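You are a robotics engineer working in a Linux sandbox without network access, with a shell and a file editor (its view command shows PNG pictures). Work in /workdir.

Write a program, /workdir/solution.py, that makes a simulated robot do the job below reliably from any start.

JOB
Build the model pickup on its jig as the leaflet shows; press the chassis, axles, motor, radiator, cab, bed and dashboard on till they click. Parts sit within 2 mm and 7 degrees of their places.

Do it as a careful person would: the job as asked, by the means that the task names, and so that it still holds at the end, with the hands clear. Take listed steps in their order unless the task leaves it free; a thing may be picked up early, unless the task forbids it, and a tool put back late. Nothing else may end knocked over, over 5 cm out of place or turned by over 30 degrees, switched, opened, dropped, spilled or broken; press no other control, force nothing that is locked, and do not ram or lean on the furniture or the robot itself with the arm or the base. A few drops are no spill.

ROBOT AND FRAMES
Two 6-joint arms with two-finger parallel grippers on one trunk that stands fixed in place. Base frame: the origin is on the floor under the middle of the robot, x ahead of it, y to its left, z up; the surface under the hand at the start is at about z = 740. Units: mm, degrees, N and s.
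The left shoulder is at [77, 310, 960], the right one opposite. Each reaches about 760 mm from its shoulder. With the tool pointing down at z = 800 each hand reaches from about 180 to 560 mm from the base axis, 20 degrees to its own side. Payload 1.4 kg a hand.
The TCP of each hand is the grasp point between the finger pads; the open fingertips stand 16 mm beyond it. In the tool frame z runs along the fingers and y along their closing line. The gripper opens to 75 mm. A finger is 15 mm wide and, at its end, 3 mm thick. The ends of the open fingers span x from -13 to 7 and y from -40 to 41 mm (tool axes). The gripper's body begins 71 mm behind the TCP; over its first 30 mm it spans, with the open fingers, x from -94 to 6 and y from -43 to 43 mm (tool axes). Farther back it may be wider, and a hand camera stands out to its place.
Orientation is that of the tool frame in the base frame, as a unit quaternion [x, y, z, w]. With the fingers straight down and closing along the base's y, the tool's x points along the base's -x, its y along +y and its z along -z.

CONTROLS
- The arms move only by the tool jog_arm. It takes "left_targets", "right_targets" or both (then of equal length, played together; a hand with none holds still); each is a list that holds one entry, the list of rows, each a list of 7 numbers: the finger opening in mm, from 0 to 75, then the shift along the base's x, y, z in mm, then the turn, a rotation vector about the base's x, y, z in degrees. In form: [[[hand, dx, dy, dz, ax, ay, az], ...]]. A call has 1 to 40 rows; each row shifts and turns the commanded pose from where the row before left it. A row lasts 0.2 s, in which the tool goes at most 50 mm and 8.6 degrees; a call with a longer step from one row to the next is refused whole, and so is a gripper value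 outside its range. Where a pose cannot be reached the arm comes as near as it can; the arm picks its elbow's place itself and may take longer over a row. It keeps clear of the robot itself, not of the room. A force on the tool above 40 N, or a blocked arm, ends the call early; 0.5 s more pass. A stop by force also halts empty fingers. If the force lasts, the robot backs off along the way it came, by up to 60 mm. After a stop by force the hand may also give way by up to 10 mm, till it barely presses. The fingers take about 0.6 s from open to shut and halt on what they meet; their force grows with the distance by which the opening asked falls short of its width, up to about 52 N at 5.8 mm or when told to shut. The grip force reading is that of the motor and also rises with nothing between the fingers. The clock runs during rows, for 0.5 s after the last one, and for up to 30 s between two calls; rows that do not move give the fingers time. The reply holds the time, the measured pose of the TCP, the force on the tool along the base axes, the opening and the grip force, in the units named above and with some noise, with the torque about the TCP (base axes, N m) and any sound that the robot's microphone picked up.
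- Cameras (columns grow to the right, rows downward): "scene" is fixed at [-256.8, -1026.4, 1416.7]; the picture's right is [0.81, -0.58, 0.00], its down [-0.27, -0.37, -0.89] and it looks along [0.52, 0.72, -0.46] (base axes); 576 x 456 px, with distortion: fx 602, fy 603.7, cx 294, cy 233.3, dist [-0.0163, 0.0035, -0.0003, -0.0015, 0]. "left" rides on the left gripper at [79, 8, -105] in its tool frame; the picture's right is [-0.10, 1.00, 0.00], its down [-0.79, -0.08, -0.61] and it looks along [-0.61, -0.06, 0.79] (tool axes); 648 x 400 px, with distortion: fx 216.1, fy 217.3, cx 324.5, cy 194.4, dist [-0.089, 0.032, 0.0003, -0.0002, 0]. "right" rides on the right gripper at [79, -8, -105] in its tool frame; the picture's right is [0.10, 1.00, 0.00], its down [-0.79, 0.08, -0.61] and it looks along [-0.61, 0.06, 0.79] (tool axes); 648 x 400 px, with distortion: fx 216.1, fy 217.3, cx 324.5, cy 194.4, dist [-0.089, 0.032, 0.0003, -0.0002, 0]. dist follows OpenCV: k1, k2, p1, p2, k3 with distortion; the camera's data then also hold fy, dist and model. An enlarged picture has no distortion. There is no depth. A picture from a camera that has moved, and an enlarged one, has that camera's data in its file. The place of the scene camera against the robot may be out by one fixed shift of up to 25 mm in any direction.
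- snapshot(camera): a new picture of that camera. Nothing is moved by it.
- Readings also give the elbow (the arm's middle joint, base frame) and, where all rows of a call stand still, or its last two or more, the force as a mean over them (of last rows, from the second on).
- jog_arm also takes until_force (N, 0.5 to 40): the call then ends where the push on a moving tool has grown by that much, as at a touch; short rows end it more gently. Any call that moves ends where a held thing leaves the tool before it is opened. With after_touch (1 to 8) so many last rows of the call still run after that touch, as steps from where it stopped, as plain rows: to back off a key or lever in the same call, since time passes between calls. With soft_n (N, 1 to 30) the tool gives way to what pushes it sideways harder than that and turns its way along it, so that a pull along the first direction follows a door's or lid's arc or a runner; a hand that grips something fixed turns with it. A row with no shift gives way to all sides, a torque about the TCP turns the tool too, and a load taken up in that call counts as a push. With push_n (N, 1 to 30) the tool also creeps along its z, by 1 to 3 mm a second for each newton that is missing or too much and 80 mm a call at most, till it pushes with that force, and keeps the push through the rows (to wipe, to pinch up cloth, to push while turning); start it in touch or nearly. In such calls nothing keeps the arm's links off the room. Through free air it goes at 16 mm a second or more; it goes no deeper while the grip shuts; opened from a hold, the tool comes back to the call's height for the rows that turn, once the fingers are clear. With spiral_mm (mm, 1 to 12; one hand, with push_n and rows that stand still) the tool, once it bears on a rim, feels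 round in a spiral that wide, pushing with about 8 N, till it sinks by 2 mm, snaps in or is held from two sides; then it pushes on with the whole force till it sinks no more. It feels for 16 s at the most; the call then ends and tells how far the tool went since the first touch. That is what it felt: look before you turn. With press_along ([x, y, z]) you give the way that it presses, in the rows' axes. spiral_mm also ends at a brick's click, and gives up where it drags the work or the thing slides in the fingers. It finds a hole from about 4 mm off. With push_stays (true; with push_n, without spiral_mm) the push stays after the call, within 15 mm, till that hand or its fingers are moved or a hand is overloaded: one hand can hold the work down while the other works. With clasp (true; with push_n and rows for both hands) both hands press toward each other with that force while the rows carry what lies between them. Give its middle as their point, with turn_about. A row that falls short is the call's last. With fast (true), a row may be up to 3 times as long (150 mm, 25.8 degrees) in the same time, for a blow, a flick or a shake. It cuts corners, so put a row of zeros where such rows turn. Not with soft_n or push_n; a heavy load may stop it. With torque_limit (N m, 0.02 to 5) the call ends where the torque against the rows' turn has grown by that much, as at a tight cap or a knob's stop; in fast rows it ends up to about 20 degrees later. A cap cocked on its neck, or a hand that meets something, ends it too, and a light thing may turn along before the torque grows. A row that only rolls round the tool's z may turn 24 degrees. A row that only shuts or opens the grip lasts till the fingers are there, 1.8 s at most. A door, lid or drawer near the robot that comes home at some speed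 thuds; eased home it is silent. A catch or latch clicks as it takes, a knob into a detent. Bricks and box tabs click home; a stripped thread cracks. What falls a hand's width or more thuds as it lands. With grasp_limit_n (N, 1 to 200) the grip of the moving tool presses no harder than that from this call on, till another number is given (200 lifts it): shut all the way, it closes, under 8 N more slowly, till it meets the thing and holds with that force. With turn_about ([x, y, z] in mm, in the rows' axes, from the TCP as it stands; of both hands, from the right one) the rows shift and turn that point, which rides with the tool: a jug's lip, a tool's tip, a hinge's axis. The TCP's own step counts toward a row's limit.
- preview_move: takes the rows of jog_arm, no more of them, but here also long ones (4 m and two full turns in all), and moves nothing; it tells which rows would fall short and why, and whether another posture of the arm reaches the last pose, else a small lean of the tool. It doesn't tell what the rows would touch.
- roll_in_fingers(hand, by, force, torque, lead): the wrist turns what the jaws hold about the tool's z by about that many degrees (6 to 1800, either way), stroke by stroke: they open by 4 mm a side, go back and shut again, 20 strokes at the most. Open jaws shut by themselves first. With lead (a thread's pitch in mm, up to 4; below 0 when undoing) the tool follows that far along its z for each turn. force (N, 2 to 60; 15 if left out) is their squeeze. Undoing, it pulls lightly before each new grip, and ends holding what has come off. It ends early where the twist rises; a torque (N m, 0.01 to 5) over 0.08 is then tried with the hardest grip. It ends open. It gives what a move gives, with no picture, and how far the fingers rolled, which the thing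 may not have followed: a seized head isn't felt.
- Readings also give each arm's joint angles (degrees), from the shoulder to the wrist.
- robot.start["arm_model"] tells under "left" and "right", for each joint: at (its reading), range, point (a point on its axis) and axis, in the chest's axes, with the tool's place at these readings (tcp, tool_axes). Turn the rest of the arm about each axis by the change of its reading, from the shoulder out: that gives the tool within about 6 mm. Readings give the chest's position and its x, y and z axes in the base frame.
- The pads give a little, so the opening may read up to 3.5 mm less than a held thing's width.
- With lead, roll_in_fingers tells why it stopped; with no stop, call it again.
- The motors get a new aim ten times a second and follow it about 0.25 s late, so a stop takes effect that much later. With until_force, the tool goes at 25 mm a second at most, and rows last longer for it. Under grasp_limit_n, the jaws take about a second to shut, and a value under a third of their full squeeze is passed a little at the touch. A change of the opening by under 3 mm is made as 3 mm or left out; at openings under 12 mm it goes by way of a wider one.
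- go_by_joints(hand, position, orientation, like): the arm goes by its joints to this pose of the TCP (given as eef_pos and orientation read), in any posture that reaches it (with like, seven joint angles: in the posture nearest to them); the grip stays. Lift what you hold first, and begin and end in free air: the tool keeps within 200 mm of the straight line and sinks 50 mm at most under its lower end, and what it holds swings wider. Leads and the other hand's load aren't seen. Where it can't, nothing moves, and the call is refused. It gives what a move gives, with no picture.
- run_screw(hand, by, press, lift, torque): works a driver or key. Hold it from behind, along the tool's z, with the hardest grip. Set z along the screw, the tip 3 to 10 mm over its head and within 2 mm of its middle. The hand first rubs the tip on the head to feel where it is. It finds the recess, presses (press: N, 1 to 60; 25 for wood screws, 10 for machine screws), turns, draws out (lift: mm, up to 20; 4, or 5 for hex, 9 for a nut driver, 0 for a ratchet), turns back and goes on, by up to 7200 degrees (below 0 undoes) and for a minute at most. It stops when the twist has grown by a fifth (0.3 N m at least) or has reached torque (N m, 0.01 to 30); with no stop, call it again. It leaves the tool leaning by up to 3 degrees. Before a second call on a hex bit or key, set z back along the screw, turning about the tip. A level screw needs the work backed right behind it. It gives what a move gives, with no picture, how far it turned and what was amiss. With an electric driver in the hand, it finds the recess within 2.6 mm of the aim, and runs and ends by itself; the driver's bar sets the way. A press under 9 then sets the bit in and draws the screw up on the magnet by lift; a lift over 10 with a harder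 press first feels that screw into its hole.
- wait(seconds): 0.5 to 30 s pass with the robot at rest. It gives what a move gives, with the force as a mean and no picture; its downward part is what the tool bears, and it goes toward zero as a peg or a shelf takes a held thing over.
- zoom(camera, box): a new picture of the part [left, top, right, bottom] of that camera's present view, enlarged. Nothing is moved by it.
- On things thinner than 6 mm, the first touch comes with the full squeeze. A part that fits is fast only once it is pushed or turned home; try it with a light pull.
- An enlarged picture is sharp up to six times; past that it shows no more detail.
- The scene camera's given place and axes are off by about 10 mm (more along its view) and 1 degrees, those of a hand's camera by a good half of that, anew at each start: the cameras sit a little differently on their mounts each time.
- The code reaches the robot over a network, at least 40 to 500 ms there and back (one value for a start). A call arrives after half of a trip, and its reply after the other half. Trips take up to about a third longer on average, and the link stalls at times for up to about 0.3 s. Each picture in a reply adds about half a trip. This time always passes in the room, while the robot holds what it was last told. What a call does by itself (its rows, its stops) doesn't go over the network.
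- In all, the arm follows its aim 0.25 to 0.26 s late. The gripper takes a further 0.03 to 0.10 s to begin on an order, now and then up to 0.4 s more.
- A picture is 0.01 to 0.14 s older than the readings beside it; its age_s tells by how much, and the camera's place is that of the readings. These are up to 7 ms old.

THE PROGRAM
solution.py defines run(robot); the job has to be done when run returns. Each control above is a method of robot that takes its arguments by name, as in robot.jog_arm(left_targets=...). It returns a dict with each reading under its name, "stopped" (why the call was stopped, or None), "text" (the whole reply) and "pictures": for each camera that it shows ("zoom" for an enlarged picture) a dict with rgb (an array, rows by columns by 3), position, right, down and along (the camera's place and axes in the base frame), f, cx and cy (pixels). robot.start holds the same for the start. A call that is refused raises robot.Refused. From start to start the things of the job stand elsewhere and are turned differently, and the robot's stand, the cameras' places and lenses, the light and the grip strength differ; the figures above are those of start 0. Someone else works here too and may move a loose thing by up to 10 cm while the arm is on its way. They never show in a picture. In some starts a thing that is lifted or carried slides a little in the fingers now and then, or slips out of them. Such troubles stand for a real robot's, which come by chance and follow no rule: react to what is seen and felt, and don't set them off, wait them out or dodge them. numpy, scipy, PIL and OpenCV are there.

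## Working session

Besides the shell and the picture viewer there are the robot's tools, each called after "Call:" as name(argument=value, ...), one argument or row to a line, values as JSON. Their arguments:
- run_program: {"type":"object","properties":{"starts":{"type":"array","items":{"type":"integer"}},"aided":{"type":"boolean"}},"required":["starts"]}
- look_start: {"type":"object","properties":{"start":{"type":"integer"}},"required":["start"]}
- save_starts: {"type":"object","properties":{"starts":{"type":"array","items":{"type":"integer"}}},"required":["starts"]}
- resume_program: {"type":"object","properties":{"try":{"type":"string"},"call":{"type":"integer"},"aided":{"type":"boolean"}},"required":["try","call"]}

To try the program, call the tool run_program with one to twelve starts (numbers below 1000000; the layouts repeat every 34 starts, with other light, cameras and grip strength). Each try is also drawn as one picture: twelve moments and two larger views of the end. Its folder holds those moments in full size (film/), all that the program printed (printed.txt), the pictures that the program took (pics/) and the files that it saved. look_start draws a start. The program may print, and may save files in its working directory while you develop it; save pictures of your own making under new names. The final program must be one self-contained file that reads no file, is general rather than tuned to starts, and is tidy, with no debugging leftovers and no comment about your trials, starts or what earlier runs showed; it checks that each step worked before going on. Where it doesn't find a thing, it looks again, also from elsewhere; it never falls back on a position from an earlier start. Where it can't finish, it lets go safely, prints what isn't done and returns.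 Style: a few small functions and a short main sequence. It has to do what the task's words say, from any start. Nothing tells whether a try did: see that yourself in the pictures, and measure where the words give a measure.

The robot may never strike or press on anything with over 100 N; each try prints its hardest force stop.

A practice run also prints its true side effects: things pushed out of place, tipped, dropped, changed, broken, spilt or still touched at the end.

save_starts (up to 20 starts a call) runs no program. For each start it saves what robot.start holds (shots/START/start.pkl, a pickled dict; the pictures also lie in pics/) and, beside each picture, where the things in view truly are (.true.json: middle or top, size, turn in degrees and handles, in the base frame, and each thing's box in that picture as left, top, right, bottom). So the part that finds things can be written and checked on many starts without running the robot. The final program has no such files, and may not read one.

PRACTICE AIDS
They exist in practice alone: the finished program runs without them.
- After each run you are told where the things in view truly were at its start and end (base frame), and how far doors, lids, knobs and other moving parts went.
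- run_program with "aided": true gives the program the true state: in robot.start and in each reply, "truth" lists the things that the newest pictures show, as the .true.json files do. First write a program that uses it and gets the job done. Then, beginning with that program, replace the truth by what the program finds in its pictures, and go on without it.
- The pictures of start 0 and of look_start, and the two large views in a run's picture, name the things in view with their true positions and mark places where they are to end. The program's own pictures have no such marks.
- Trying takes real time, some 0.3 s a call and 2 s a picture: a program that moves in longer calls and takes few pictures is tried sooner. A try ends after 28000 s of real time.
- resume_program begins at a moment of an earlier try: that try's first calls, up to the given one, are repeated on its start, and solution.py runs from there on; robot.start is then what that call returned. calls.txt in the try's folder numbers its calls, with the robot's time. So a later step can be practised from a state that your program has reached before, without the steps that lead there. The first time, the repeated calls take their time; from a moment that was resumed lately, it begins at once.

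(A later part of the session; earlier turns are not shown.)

View /workdir/m.png

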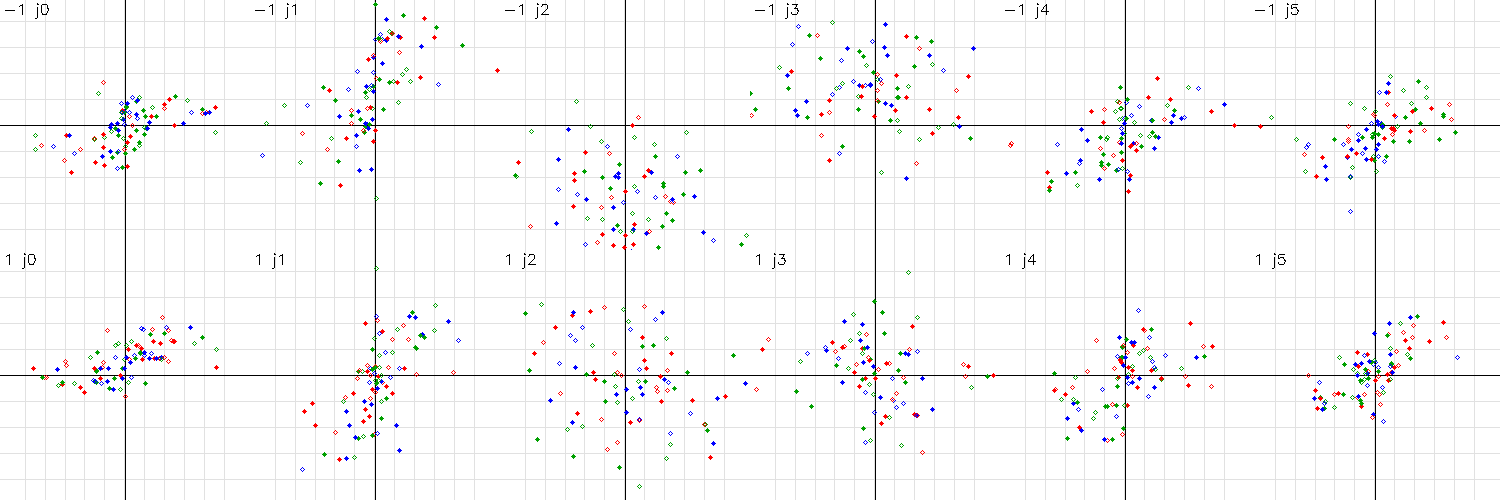

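```bash
cd /workdir; mkdir -p backup; tar czf backup/$(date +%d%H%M).tgz src dev/*.py; ls; wc -l src/*.py
```

```text
backup
build.py
close0.pkl
dev
lib.py
m.png
m2.png
mont.py
pics
runs
shots
solution.py
src
start0
  126 src/01_geometry.py
  170 src/02_views.py
  184 src/03_shapes.py
  120 src/04_parts.py
  229 src/05_arm.py
  104 src/06_fitting.py
   89 src/07_kinds.py
  146 src/08_bench.py
  252 src/09_finding.py
   54 src/10_survey.py
  153 src/11_planning.py
  146 src/12_handling.py
 1773 total
```

```bash
cd /workdir; cat src/01_geometry.py src/02_views.py src/05_arm.py
```

```text
"""Builds the model pickup on its jig.

The world frame is that of the cutting mat: the origin lies in the middle of its near edge, x points
away from the robot, y to the left, z up from its top. The mat's grid tells where a hand's camera
truly is, and shape models of the parts, fitted to the edges in the pictures, tell where the parts are.
Lengths are in mm, angles in degrees.
"""
import itertools
from dataclasses import dataclass, field
from functools import cached_property, lru_cache

import cv2
import numpy as np
from scipy.optimize import milp
from scipy.spatial import ConvexHull, cKDTree
from scipy.spatial.transform import Rotation

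cv2.setNumThreads(1)
norm = np.linalg.norm
X, Y, Z = np.eye(3)


# ---------------------------------------------------------------- poses

def turn(vector):
    """Rotation matrix of a rotation vector."""
    return Rotation.from_rotvec(np.radians(np.array(vector, float))).as_matrix()


def turn_of(matrix):
    """Rotation vector of a rotation matrix or of a pose."""
    return np.degrees(Rotation.from_matrix(matrix[..., :3, :3]).as_rotvec())


def pose(place=(0, 0, 0), rotation=np.eye(3)):
    place, rotation = np.asarray(place, float), np.asarray(rotation)
    out = np.zeros(np.broadcast_shapes(place.shape[:-1], rotation.shape[:-2]) + (4, 4))
    out[..., :3, :3], out[..., :3, 3], out[..., 3, 3] = rotation, place, 1
    return out


def spin(axis, angle, place=(0, 0, 0)):
    """Pose at a place, turned about the x, y or z axis (0, 1, 2); takes arrays of angles."""
    angle = np.radians(angle)
    out = np.zeros(np.shape(angle) + (3, 3))
    i, j = (axis + 1) % 3, (axis + 2) % 3
    out[..., axis, axis] = 1
    out[..., i, i] = out[..., j, j] = np.cos(angle)
    out[..., j, i], out[..., i, j] = np.sin(angle), -np.sin(angle)
    return pose(place, out)


def inv(frame):
    back = np.swapaxes(frame[..., :3, :3], -1, -2)
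    return pose(-(back @ frame[..., :3, 3:])[..., 0], back)


def apply(frame, points):
    return np.asarray(points, float) @ np.swapaxes(frame[..., :3, :3], -1, -2) + (
        frame[..., None, :3, 3] if frame.ndim > 2 else frame[:3, 3])


def moved(frame, step):
    """The pose shifted by step[:3] and turned about its own origin by step[3:], in the outer axes."""
    step = np.asarray(step, float)
    rotation = frame[..., :3, :3] if step.shape[-1] == 3 else turn(step[..., 3:]) @ frame[..., :3, :3]
    return pose(frame[..., :3, 3] + step[..., :3], rotation)


def step_to(start, goal):
    """The step that moves one pose to another."""
    rotation = goal[..., :3, :3] @ np.swapaxes(start[..., :3, :3], -1, -2)
    return np.concatenate([goal[..., :3, 3] - start[..., :3, 3], turn_of(rotation)], -1)


def unit(vector):
    return vector / np.maximum(norm(vector, axis=-1, keepdims=True), 1e-9)


def tool_down(place, yaw=0, lean=0, sideways=0):
    """Tool pose with the fingers down; a positive lean swings them ahead, away from the camera."""
    return spin(2, yaw, place) @ spin(1, -np.asarray(lean)) @ spin(0, sideways) @ spin(1, 180)


# ---------------------------------------------------------------- arm kinematics (side: 1 right, -1 left)

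JOINT_LOW = np.array([-148, -88, 2, -88, 2, -118.0])
JOINT_HIGH = np.array([173, 118, 175, 88, 178, 118.0])
TCP_FROM_WRIST = np.array([44.2, 0, 166.2])


def shoulder(side):
    return np.array([60, -300 * side, 960.1])


def links(side, q):
    """Frames of the six joints and of the tool in the robot's base frame."""
    q = np.moveaxis(np.asarray(q, float), -1, 0)
    steps = [spin(2, side * q[0], shoulder(side)), spin(1, q[1], (20, 0, 0)), spin(1, q[2], (0, 0, 264)),
             spin(1, q[3], (-60, 0, 245)), spin(0, side * (q[4] - 90), (0, 0, 74)), spin(2, side * q[5]),
             pose(TCP_FROM_WRIST)]
    return list(itertools.accumulate(steps, np.matmul))


def joints_for(side, tool):
    """Joint angles for tool poses in the base frame; beyond its reach the elbow is at its stop."""
    wrist = tool[..., :3, 3] - tool[..., :3, :3] @ TCP_FROM_WRIST - shoulder(side)
    heading = np.arctan2(wrist[..., 1], wrist[..., 0])
    local = spin(2, -np.degrees(heading)) @ tool
    x, z = local[..., :3, 0], local[..., :3, 2]
    pitch = np.arctan2(z[..., 0], z[..., 2]) % (2 * np.pi)
    out = np.hypot(wrist[..., 0], wrist[..., 1]) - 20 - 74 * np.sin(pitch)
    up = wrist[..., 2] - 74 * np.cos(pitch)
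    upper, fore, crank = 264.0, np.hypot(60, 245), np.arctan2(60, 245)
    cosine = (out ** 2 + up ** 2 - upper ** 2 - fore ** 2) / (2 * upper * fore)
    bend = np.where(cosine < 1, np.arccos(np.clip(cosine, -1, 1)), -crank)
    lift = np.arctan2(out, up) - np.arctan2(fore * np.sin(bend), upper + fore * np.cos(bend))
    level = np.stack([np.cos(pitch), 0 * pitch, -np.sin(pitch)], -1)
    roll = np.arctan2((x * np.cross(z, level)).sum(-1), (x * level).sum(-1))
    return np.degrees(np.stack([side * heading, lift, bend + crank, pitch - lift - bend - crank,
                                np.pi / 2 - side * np.arcsin(np.clip(z[..., 1], -1, 1)), side * roll], -1))


def joint_margin(q):
    """How far the joints are from their stops and the arm from being stretched out."""
    return np.minimum(np.minimum(q - JOINT_LOW, JOINT_HIGH - q).min(-1), q[..., 2] - 22)


# ---------------------------------------------------------------- pictures and the mat's grid

MAT_DEPTH, MAT_HALF_WIDTH, MAT_THICKNESS, MAT_HEIGHT, GRID, TABLE_RIM = 540, 360, 6, 746, 20, 28


class View:
    """A picture with its lens and the camera's pose in the world."""

    def __init__(self, picture, camera):
        self.rgb, self.camera = picture["rgb"], camera
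        self.focal = np.array([picture["f"], picture.get("fy", picture["f"])])
        self.centre = np.array([picture["cx"], picture["cy"]])
        self.dist = np.array(picture.get("dist", np.zeros(5)), float)
        self.size = np.array(self.rgb.shape[1::-1])

    @property
    def lens(self):
        return np.array([[self.focal[0], 0, self.centre[0]], [0, self.focal[1], self.centre[1]], [0, 0, 1]])

    def straightened(self):
        """The view without the lens's distortion, with a mask of what the hand leaves to be seen."""
        view = View({"rgb": cv2.undistort(self.rgb, self.lens, self.dist), "f": self.focal[0], "fy": self.focal[1],
                     "cx": self.centre[0], "cy": self.centre[1]}, self.camera)
        view.mat, view.shown = self.mat, np.ones(self.rgb.shape[:2], np.uint8)
        for shape, frame in self.hand:
            for solid in shape.solids:
                corners = apply(frame, solid.corners)
                if (apply(inv(self.camera), corners)[:, 2] > 5).all():
                    cv2.fillConvexPoly(view.shown, cv2.convexHull(view.pixels(corners).astype(np.int32)), 0)
        return view

    def pixels(self, points):
        """Where world points lie in the picture."""
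        local = (points - self.camera[:3, 3]) @ self.camera[:3, :3]
        flat = local[..., :2] / np.maximum(local[..., 2:], 1e-3)
        if self.dist.any():
            k1, k2, p1, p2, k3 = self.dist
            x, y = flat[..., 0], flat[..., 1]
            r = np.minimum(x * x + y * y, 6)
            flat = flat * (1 + r * (k1 + r * (k2 + r * k3)))[..., None] + np.stack(
                [2 * p1 * x * y + p2 * (r + 2 * x * x), p1 * (r + 2 * y * y) + 2 * p2 * x * y], -1)
        return flat * self.focal + self.centre

    def rays(self, pixels):
        """Directions of pixels in the camera's axes."""
        flat = cv2.undistortPointsIter(np.array(pixels, float).reshape(-1, 1, 2), self.lens, self.dist, None, None,
                                       (cv2.TERM_CRITERIA_COUNT, 12, 0))[:, 0]
        return np.c_[flat, np.ones(len(flat))]

    def inside(self, pixels, border=1):
        return ((pixels >= border) & (pixels <= self.size - 1 - border)).all(-1)


def sample(image, pixels):
    """The image's values at pixels given as an array of rows by columns by 2."""
    return cv2.remap(image, pixels.astype(np.float32), None, cv2.INTER_LINEAR, borderMode=cv2.BORDER_REPLICATE)


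def is_purple(rgb):
    red, green, blue = np.moveaxis(cv2.GaussianBlur(rgb.astype(np.float32), (0, 0), 1.0) + 4, -1, 0)
    return (blue > 1.2 * green) & (red > 0.93 * green) & (blue > 1.03 * red)


def mat_colour(rgb, otherwise):
    """The logarithm of the mat's colour in a picture, if enough of it shows."""
    purple = rgb[is_purple(rgb)]
    return np.median(np.log(purple.astype(np.float32) + 4), 0) if len(purple) > 5000 else otherwise


def grid_points(rgb):
    """Points on the thin bright lines of the mat, strongest first, and the lines' directions."""
    grey = np.log(cv2.GaussianBlur(rgb.astype(np.float32) @ np.float32([0.35, 0.5, 0.15]), (0, 0), 1.1) + 10)
    gx, gy = cv2.Sobel(grey, -1, 1, 0, ksize=1) / 2, cv2.Sobel(grey, -1, 0, 1, ksize=1) / 2
    xx, yy = cv2.Sobel(grey, -1, 2, 0, ksize=1), cv2.Sobel(grey, -1, 0, 2, ksize=1)
    xy = cv2.Sobel(gx, -1, 0, 1, ksize=1) / 2
    ridge = np.maximum(np.hypot((xx - yy) / 2, xy) - (xx + yy) / 2, 0)
    on_mat = cv2.erode(is_purple(rgb).astype(np.uint8), np.ones((5, 5), np.uint8)) > 0
    y, x = np.nonzero(on_mat & (ridge > 0.004))
    angle = np.arctan2(*(cv2.GaussianBlur(-m * ridge, (0, 0), 1.5)[y, x] for m in (2 * xy, xx - yy))) / 2
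    across = np.c_[np.cos(angle), np.sin(angle)]
    offset = across * ((gx[y, x] * across[:, 0] + gy[y, x] * across[:, 1]) / ridge[y, x])[:, None]
    keep = np.flatnonzero(abs(offset).max(1, initial=0) < 0.55)
    keep = keep[np.argsort(-ridge[y, x][keep])[:4000]]
    return (np.c_[x, y] + offset)[keep], across[keep, ::-1] * [-1, 1]


def on_mat_plane(camera, rays):
    ways = rays @ camera[:3, :3].T
    depth = -camera[2, 3] / np.minimum(ways[:, 2], -1e-3)
    return camera[:3, 3] + ways * depth[:, None], ways, depth


def lines_of_patch(points, axis, middle):
    """For a small patch of roughly placed grid points: the line of each, and whether it lies on it."""
    warps = np.outer(np.exp(1j * np.radians(np.arange(-8, 9, 2))), np.arange(0.86, 1.15, 0.035)).ravel()
    warped = ((points[:, :2] - middle[:2]) @ [1, 1j])[:, None] * warps
    cells = np.zeros(len(points))
    for k, values in enumerate((warped.real, warped.imag)):
        values = values[axis == k] / GRID
        phases = np.exp(2j * np.pi * values).mean(0)
        best = abs(phases).argmax()
        cells[axis == k] = values[:, best] - np.angle(phases[best]) / (2 * np.pi) + np.round(middle[k] / GRID)
    return np.round(cells) * GRID, abs(cells - np.round(cells)) < 0.15


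def grow_grid_fit(view, rays, axis, lines, used, doubt):
    """Fits the camera's pose to a patch of the grid, then to ever more of it."""
    camera, rows = view.camera, np.arange(len(rays))
    prior = 30 * np.diag(1 / np.r_[30, 30, doubt[0], [doubt[1]] * 3] ** 2)
    width, spread = 2.0, None
    for round_ in range(14):
        points, ways, depth = on_mat_plane(camera, rays)
        slope = np.eye(3)[axis]
        slope[:, 2] = -ways[rows, axis] / ways[:, 2]
        jacobian = np.c_[slope, np.radians(np.cross(points - camera[:3, 3], slope))]
        noise = 0.5 * depth / view.focal[0] * norm(slope, axis=1)
        if round_ > 1:
            lines = np.round(points[rows, axis] / GRID) * GRID
            unsure = 6 * np.sqrt(((jacobian @ spread) * jacobian).sum(1))
            used, width = unsure < 3, np.hypot(unsure, 1.5 * noise)
        error = points[rows, axis] - lines
        weight = used / (noise * (1 + (error / width) ** 2)) ** 2
        spread = np.linalg.inv(jacobian.T @ (jacobian * weight[:, None]) + prior)
        camera = moved(camera, -spread @ (jacobian.T @ (weight * error) + prior @ step_to(view.camera, camera)))
    return np.mean(abs(error) < np.minimum(2 * noise + 0.3, 2)), camera, 9 * spread


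def camera_from_grid(view, doubt):
    """The camera's pose (up to whole cells) and its covariance, or None if too little grid shows."""
    pixels, along = grid_points(view.rgb)
    if len(pixels) < 200:
        return None
    rays = view.rays(pixels)
    points, ways, depth = on_mat_plane(view.camera, rays)
    run = abs(on_mat_plane(view.camera, view.rays(pixels + along))[0] - points)[:, :2]
    keep = (run.min(1) < 0.4 * run.max(1)) & (depth < 600) & (unit(ways)[:, 2] < -0.3)
    rays, points, axis = rays[keep], points[keep], run[keep].argmin(1)
    if len(rays) < 150:
        return None
    near = norm(points - view.camera[:3, 3], axis=1) ** -3
    best = (0.0, None, None)
    for middle in points[np.random.default_rng(0).choice(len(points), 8, p=near / near.sum())]:
        patch = norm(points - middle, axis=1) < 50
        if np.bincount(axis[patch], minlength=2).min() >= 30 and best[0] < 0.8:
            lines, used = np.zeros(len(rays)), patch.copy()
            lines[patch], used[patch] = lines_of_patch(points[patch], axis[patch], middle)
            best = max(best, grow_grid_fit(view, rays, axis, lines, used, doubt), key=lambda fit: fit[0])
    if best[0] < 0.6:
        return None
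    camera = best[1]
    camera[:2, 3] -= np.round((camera[:2, 3] - view.camera[:2, 3]) / GRID) * GRID
    return camera, best[2]


def cells_off(view):
    """By how many mm (whole cells) the mat's outline lies off its place in this view, or None."""
    reach = 14
    xs = np.arange(-reach * GRID, MAT_DEPTH + reach * GRID, GRID) + GRID / 2
    ys = np.arange(-MAT_HALF_WIDTH - reach * GRID, MAT_HALF_WIDTH + reach * GRID, GRID) + GRID / 2
    pixels = view.pixels(np.stack(np.meshgrid(xs, ys, 0.0, indexing="ij"), -1)[:, :, 0])
    red, green, blue = np.moveaxis(sample(view.rgb, pixels).astype(float), -1, 0)
    purple = sample(is_purple(view.rgb).astype(np.float32), pixels) > 0.5
    wood = (red > 1.15 * blue) & (green > 1.05 * blue) & (red > 60)
    votes = (view.inside(pixels) * (1.0 * purple - wood)).astype(np.float32)
    outline = np.ones((MAT_DEPTH // GRID, 2 * MAT_HALF_WIDTH // GRID), np.float32)
    score = cv2.matchTemplate(votes, outline, cv2.TM_CCORR)
    second, first = np.sort(score.ravel())[-2:]
    return (np.array(np.unravel_index(score.argmax(), score.shape)) - reach) * GRID if first - second > 2.5 else None


# ---------------------------------------------------------------- the arms

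CAMERA_MOUNT = {1: pose((79.1, -7.9, -104.6), turn((-30.57, -27.72, 81.05))),
                -1: pose((79.1, 7.9, -104.6), turn((-28.45, -31.36, 91.71)))}
OPEN = 75
STIFFNESS = 1000 * np.array([80, 80, 80, 10, 10, 10])


class Calibration:
    """Maps an arm's readings to true poses in the world, learnt from the camera's sights of the grid.

    Its values: the shoulder's pose (6), the joints' zeros (6), their give under gravity (6), their
    backlash (6) and the camera's seat on its mount (6).
    """
    USUAL = np.r_[np.zeros(12), 0, 0.05, 0, 0.45, 0.4, 0, -0.13, 0, 0, 0, -0.04, 0, np.zeros(6)]
    DOUBT = np.r_[200, 200, 6, 1, 1, 1, 1, 1, 1, 2, 2, 2, 1e-3, 0.06, 0.06, 0.2, 0.5, 1e-3,
                  0.03, 0.01, 0.01, 0.01, 0.02, 0.02, 5, 5, 5, 0.6, 0.6, 0.6]
    SCATTER = np.diag([0.4, 0.4, 0.25, 0.06, 0.06, 0.07]) ** 2

    def __init__(self, side):
        self.side, self.values, self.sights = side, self.USUAL.copy(), []
        self.spread = np.diag(self.DOUBT ** 2)
        self.update_frames()

    def update_frames(self):
        self.base = moved(pose(shoulder(self.side) - (260, 0, MAT_HEIGHT)), self.values[:6]) @ pose(-shoulder(self.side))
        self.mount = moved(CAMERA_MOUNT[self.side], self.values[24:])

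    def axes(self, frames):
        return np.stack([frame[..., :3, k] * (self.side if k != 1 else 1)
                         for frame, k in zip(frames, (2, 1, 1, 1, 0, 2))], -2)

    def loads(self, q):
        """Gravity's torque on each joint, in N m."""
        frames = links(self.side, q)
        torque = np.zeros(np.shape(q))
        for link, middle, weight in ((1, (0, 0, 132), 12), (2, (-50, 0, 130), 10), (3, (0, 0, 50), 4), (5, (0, 0, 70), 10)):
            lever = (frames[link] @ (*middle, 1))[..., None, :3] - np.stack([f[..., :3, 3] for f in frames[:6]], -2)
            torque += (np.cross(lever, -Z * weight / 1000) * self.axes(frames)).sum(-1) * (np.arange(6) <= link)
        return torque

    def joint_errors(self, loads, slack):
        return self.values[6:12] + self.values[12:18] * loads + self.values[18:24] * slack

    def tool(self, q, slack):
        return self.base @ links(self.side, q + self.joint_errors(self.loads(q), slack))[-1]

    def linear(self, q, loads, slack):
        """Camera poses for the readings, and how they change with the values."""
        frames = [self.base @ frame for frame in links(self.side, q + self.joint_errors(loads, slack))]
        camera, axes = frames[-1] @ self.mount, self.axes(frames)

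        def turning(about, through):
            lever = camera[:, None, :3, 3] - through
            return np.swapaxes(np.concatenate([np.radians(np.cross(about, lever)), about + 0 * lever], -1), 1, 2)

        joint = turning(axes, np.stack([frame[:, :3, 3] for frame in frames[:6]], 1))
        base = np.tile(np.eye(6), (len(q), 1, 1))
        base[:, :, 3:] = turning(np.eye(3), np.tile(apply(self.base, shoulder(self.side)), (3, 1)))
        seat = np.zeros((len(q), 6, 6))
        seat[:, :3, :3] = seat[:, 3:, 3:] = frames[-1][:, :3, :3]
        return camera, np.concatenate([base, joint, joint * loads[:, None], joint * slack[:, None], seat], 2)

    def doubt(self, q, slack):
        """Covariance of the camera's pose as told by a reading."""
        jacobian = self.linear(q[None], self.loads(q)[None], slack[None])[1][0]
        return jacobian @ self.spread @ jacobian.T + self.SCATTER

    def learn(self, q, slack, camera, spread):
        self.sights.append((q, self.loads(q), slack, camera, np.linalg.inv(spread + self.SCATTER)))
        q, loads, slack, seen, weight = map(np.array, zip(*self.sights))
        for _ in range(3 if len(q) < 20 else 1):
            told, jacobian = self.linear(q, loads, slack)
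            error = step_to(told, seen)[..., None]
            surprise = (np.swapaxes(error, 1, 2) @ weight @ error) if len(q) > 8 else 0
            weighted = np.swapaxes(jacobian, 1, 2) @ (weight / np.sqrt(1 + surprise / 20))
            self.spread = np.linalg.inv((weighted @ jacobian).sum(0) + np.diag(self.DOUBT ** -2))
            self.values += self.spread @ ((weighted @ error).sum(0)[:, 0] - (self.values - self.USUAL) / self.DOUBT ** 2)
            self.update_frames()


class Arm:
    """One arm, moved to poses of the world."""

    def __init__(self, robot, name):
        self.robot, self.name, self.side = robot, name, 1 if name == "right" else -1
        self.calibration = Calibration(self.side)
        self.q, self.slack, self.clicks, self.mat = None, np.zeros(6), 0, np.log([90, 80, 120], dtype=np.float32)
        self.last_sight = np.zeros(6), np.zeros(6)
        self.note(robot.start)
        self.aim, self.opening = self.reading, OPEN
        self.load, self.load_in_view = None, None

    def note(self, reply):
        self.reading = pose(reply[self.name + "_eef_pos"], Rotation.from_quat(reply[self.name + "_orientation"]).as_matrix())
        q = joints_for(self.side, self.reading)
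        if self.q is not None:
            self.slack = np.clip(self.slack + (q - self.q) / 0.14, -1, 1)
        self.q, self.gap, self.reply = q, reply[self.name + "_finger_gap"], reply
        self.force = np.array(reply.get(self.name + "_mean force", reply[self.name + "_ft_force"]))
        self.clicks += sum(line.startswith("heard") and "snap" in line for line in reply["text"].splitlines())

    def remainder(self, q):
        """What the calibration left unexplained in the last sight; it holds only near that posture."""
        seen_at, step = self.last_sight
        return step * np.exp(-norm(q - seen_at) ** 2 / 25 ** 2)

    @property
    def tool(self):
        return moved(self.calibration.tool(self.q, self.slack), self.remainder(self.q))

    @property
    def held(self):
        """The load's pose in the tool's frame. It is kept in the camera's, in which it was seen."""
        return self.calibration.mount @ self.load_in_view

    def hold(self, load, held):
        self.load, self.load_in_view = load, inv(self.calibration.mount) @ held

    def rough_joints(self, tools):
        return joints_for(self.side, inv(self.calibration.base) @ tools) - self.calibration.values[6:12]

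    def joints(self, tools):
        """The joint readings at which the tool has these poses, backlash left aside."""
        q = joints_for(self.side, inv(self.calibration.base) @ tools)
        return q - self.calibration.joint_errors(self.calibration.loads(q), 0)

    def exact_joints(self, tool):
        q = self.joints(moved(tool, -self.remainder(self.joints(tool))))
        backlash = self.calibration.values[18:24]
        way = q - (self.q + backlash * self.slack)
        return q - backlash * np.where(abs(way) > 0.03, np.sign(way), self.slack)

    def raised(self, q, height, inward):
        """The posture with the tool at least at a height, and drawn toward the shoulder."""
        tool = self.calibration.tool(q, 0)
        way = unit((apply(self.calibration.base, shoulder(self.side)) - tool[:3, 3]) * (1, 1, 0))
        step = inward * way + Z * max(0, height - tool[2, 3])
        return self.joints(moved(tool, step)) if step.any() else q

    def play(self, aims, **options):
        """Runs through commanded poses of the base frame; tells whether the arm kept up with them."""
        for first in range(0, len(aims), 40):
            path = np.array([self.aim, *aims[first:first + 40]])
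            rows = np.c_[np.full(len(path) - 1, self.opening), step_to(path[:-1], path[1:])]
            reply = self.robot.jog_arm(**{self.name + "_targets": [rows.round(4).tolist()]}, **options)
            self.note(reply)
            self.aim = path[-1]
            if reply["stopped"] or "short" in reply["text"]:
                self.aim = self.reading
                return False
        return True

    def through(self, postures, rest=1, stride=40, **options):
        """Moves by the joints through the postures, in rows of at most the stride."""
        aims, start = [], joints_for(self.side, self.aim)
        for goal in postures:
            count = 1
            while True:
                path = links(self.side, np.linspace(start, goal, count + 1))[-1]
                steps = step_to(path[:-1], path[1:])
                need = max(norm(steps[:, :3], axis=1).max() / stride, norm(steps[:, 3:], axis=1).max() / 8.3)
                if need <= 1:
                    break
                count = max(count + 1, int(count * need))
            aims, start = aims + list(path[1:]), goal
        return self.play(aims + aims[-1:] * rest, **options)

    def straight(self, goal, stride=15, **options):
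        """Moves in a straight line to a pose."""
        start = self.tool
        step = step_to(start, goal)
        count = int(norm(step[:3]) / 30) + 1
        between = [self.joints(moved(start, step * k / count)) for k in range(1, count)]
        return self.through(between + [self.exact_joints(goal)], stride=stride, **options)

    def nudge(self, goal, **options):
        """Moves the aim by what the tool lacks to a pose nearby, which makes up for the joints' friction."""
        return self.through([joints_for(self.side, self.aim) + self.exact_joints(goal) - self.q], stride=10, **options)

    def pushing(self, q, force, point):
        """The aim at which the soft joints, held up in a posture, push with a force at a point."""
        frames = [self.calibration.base @ frame for frame in links(self.side, q)]
        levers = point - np.array([frame[:3, 3] for frame in frames[:6]])
        return q + np.degrees((np.cross(levers, force) * self.calibration.axes(frames)).sum(1) / STIFFNESS)

    def grip(self, opening, rows=4):
        self.opening = opening
        return self.play([self.aim] * rows)

    def look(self):
        """A wide picture. The grid in it corrects the camera's pose and teaches the calibration."""
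        view = View(self.robot.snapshot(camera=self.name)["pictures"][self.name], self.tool @ self.calibration.mount)
        doubt = np.sqrt(np.diag(self.calibration.doubt(self.q, self.slack)))
        fit = camera_from_grid(view, (2 * doubt[2], 2 * doubt[3:].max()))
        view.sure, view.hand = False, [(jaws_shape(round(self.gap)), self.tool)]
        view.mat = self.mat = mat_colour(view.rgb, self.mat)
        if fit is None:
            return view
        told, view.camera = view.camera, fit[0]
        if doubt[:2].max() > 3.5:
            shift = cells_off(view)
            if shift is None:
                view.camera = told
                return view
            view.camera[:2, 3] -= shift
        elif (abs(step_to(told, view.camera)) > 6 * np.hypot(doubt, np.sqrt(np.diag(fit[1])))).any():
            view.camera = told
            return view
        self.calibration.learn(self.q, self.slack, view.camera, fit[1])
        tool = self.calibration.tool(self.q, self.slack)
        told, scatter = tool @ self.calibration.mount, 4 * Calibration.SCATTER
        view.camera = moved(told, scatter @ np.linalg.solve(scatter + fit[1], step_to(told, view.camera)))
        self.last_sight = self.q, step_to(tool, view.camera @ inv(self.calibration.mount))
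        view.sure, view.hand = True, [(jaws_shape(round(self.gap)), self.tool)]
        return view

    def enlarge(self, view, pixels):
        """An enlarged picture that holds some pixels of the wide view that was just taken."""
        pixels = np.clip(pixels, 0, view.size)
        low, high = pixels.min(0), pixels.max(0)
        half = view.size / 2 * np.clip(((high - low) / view.size).max(), 1 / 6, 1)
        middle = np.clip((low + high) / 2, half, view.size - half)
        box = np.r_[middle - half, middle + half].round().astype(int).tolist()
        close = View(self.robot.zoom(camera=self.name, box=box)["pictures"]["zoom"], view.camera)
        close.sure, close.hand, close.mat = view.sure, view.hand, view.mat
        return close
```

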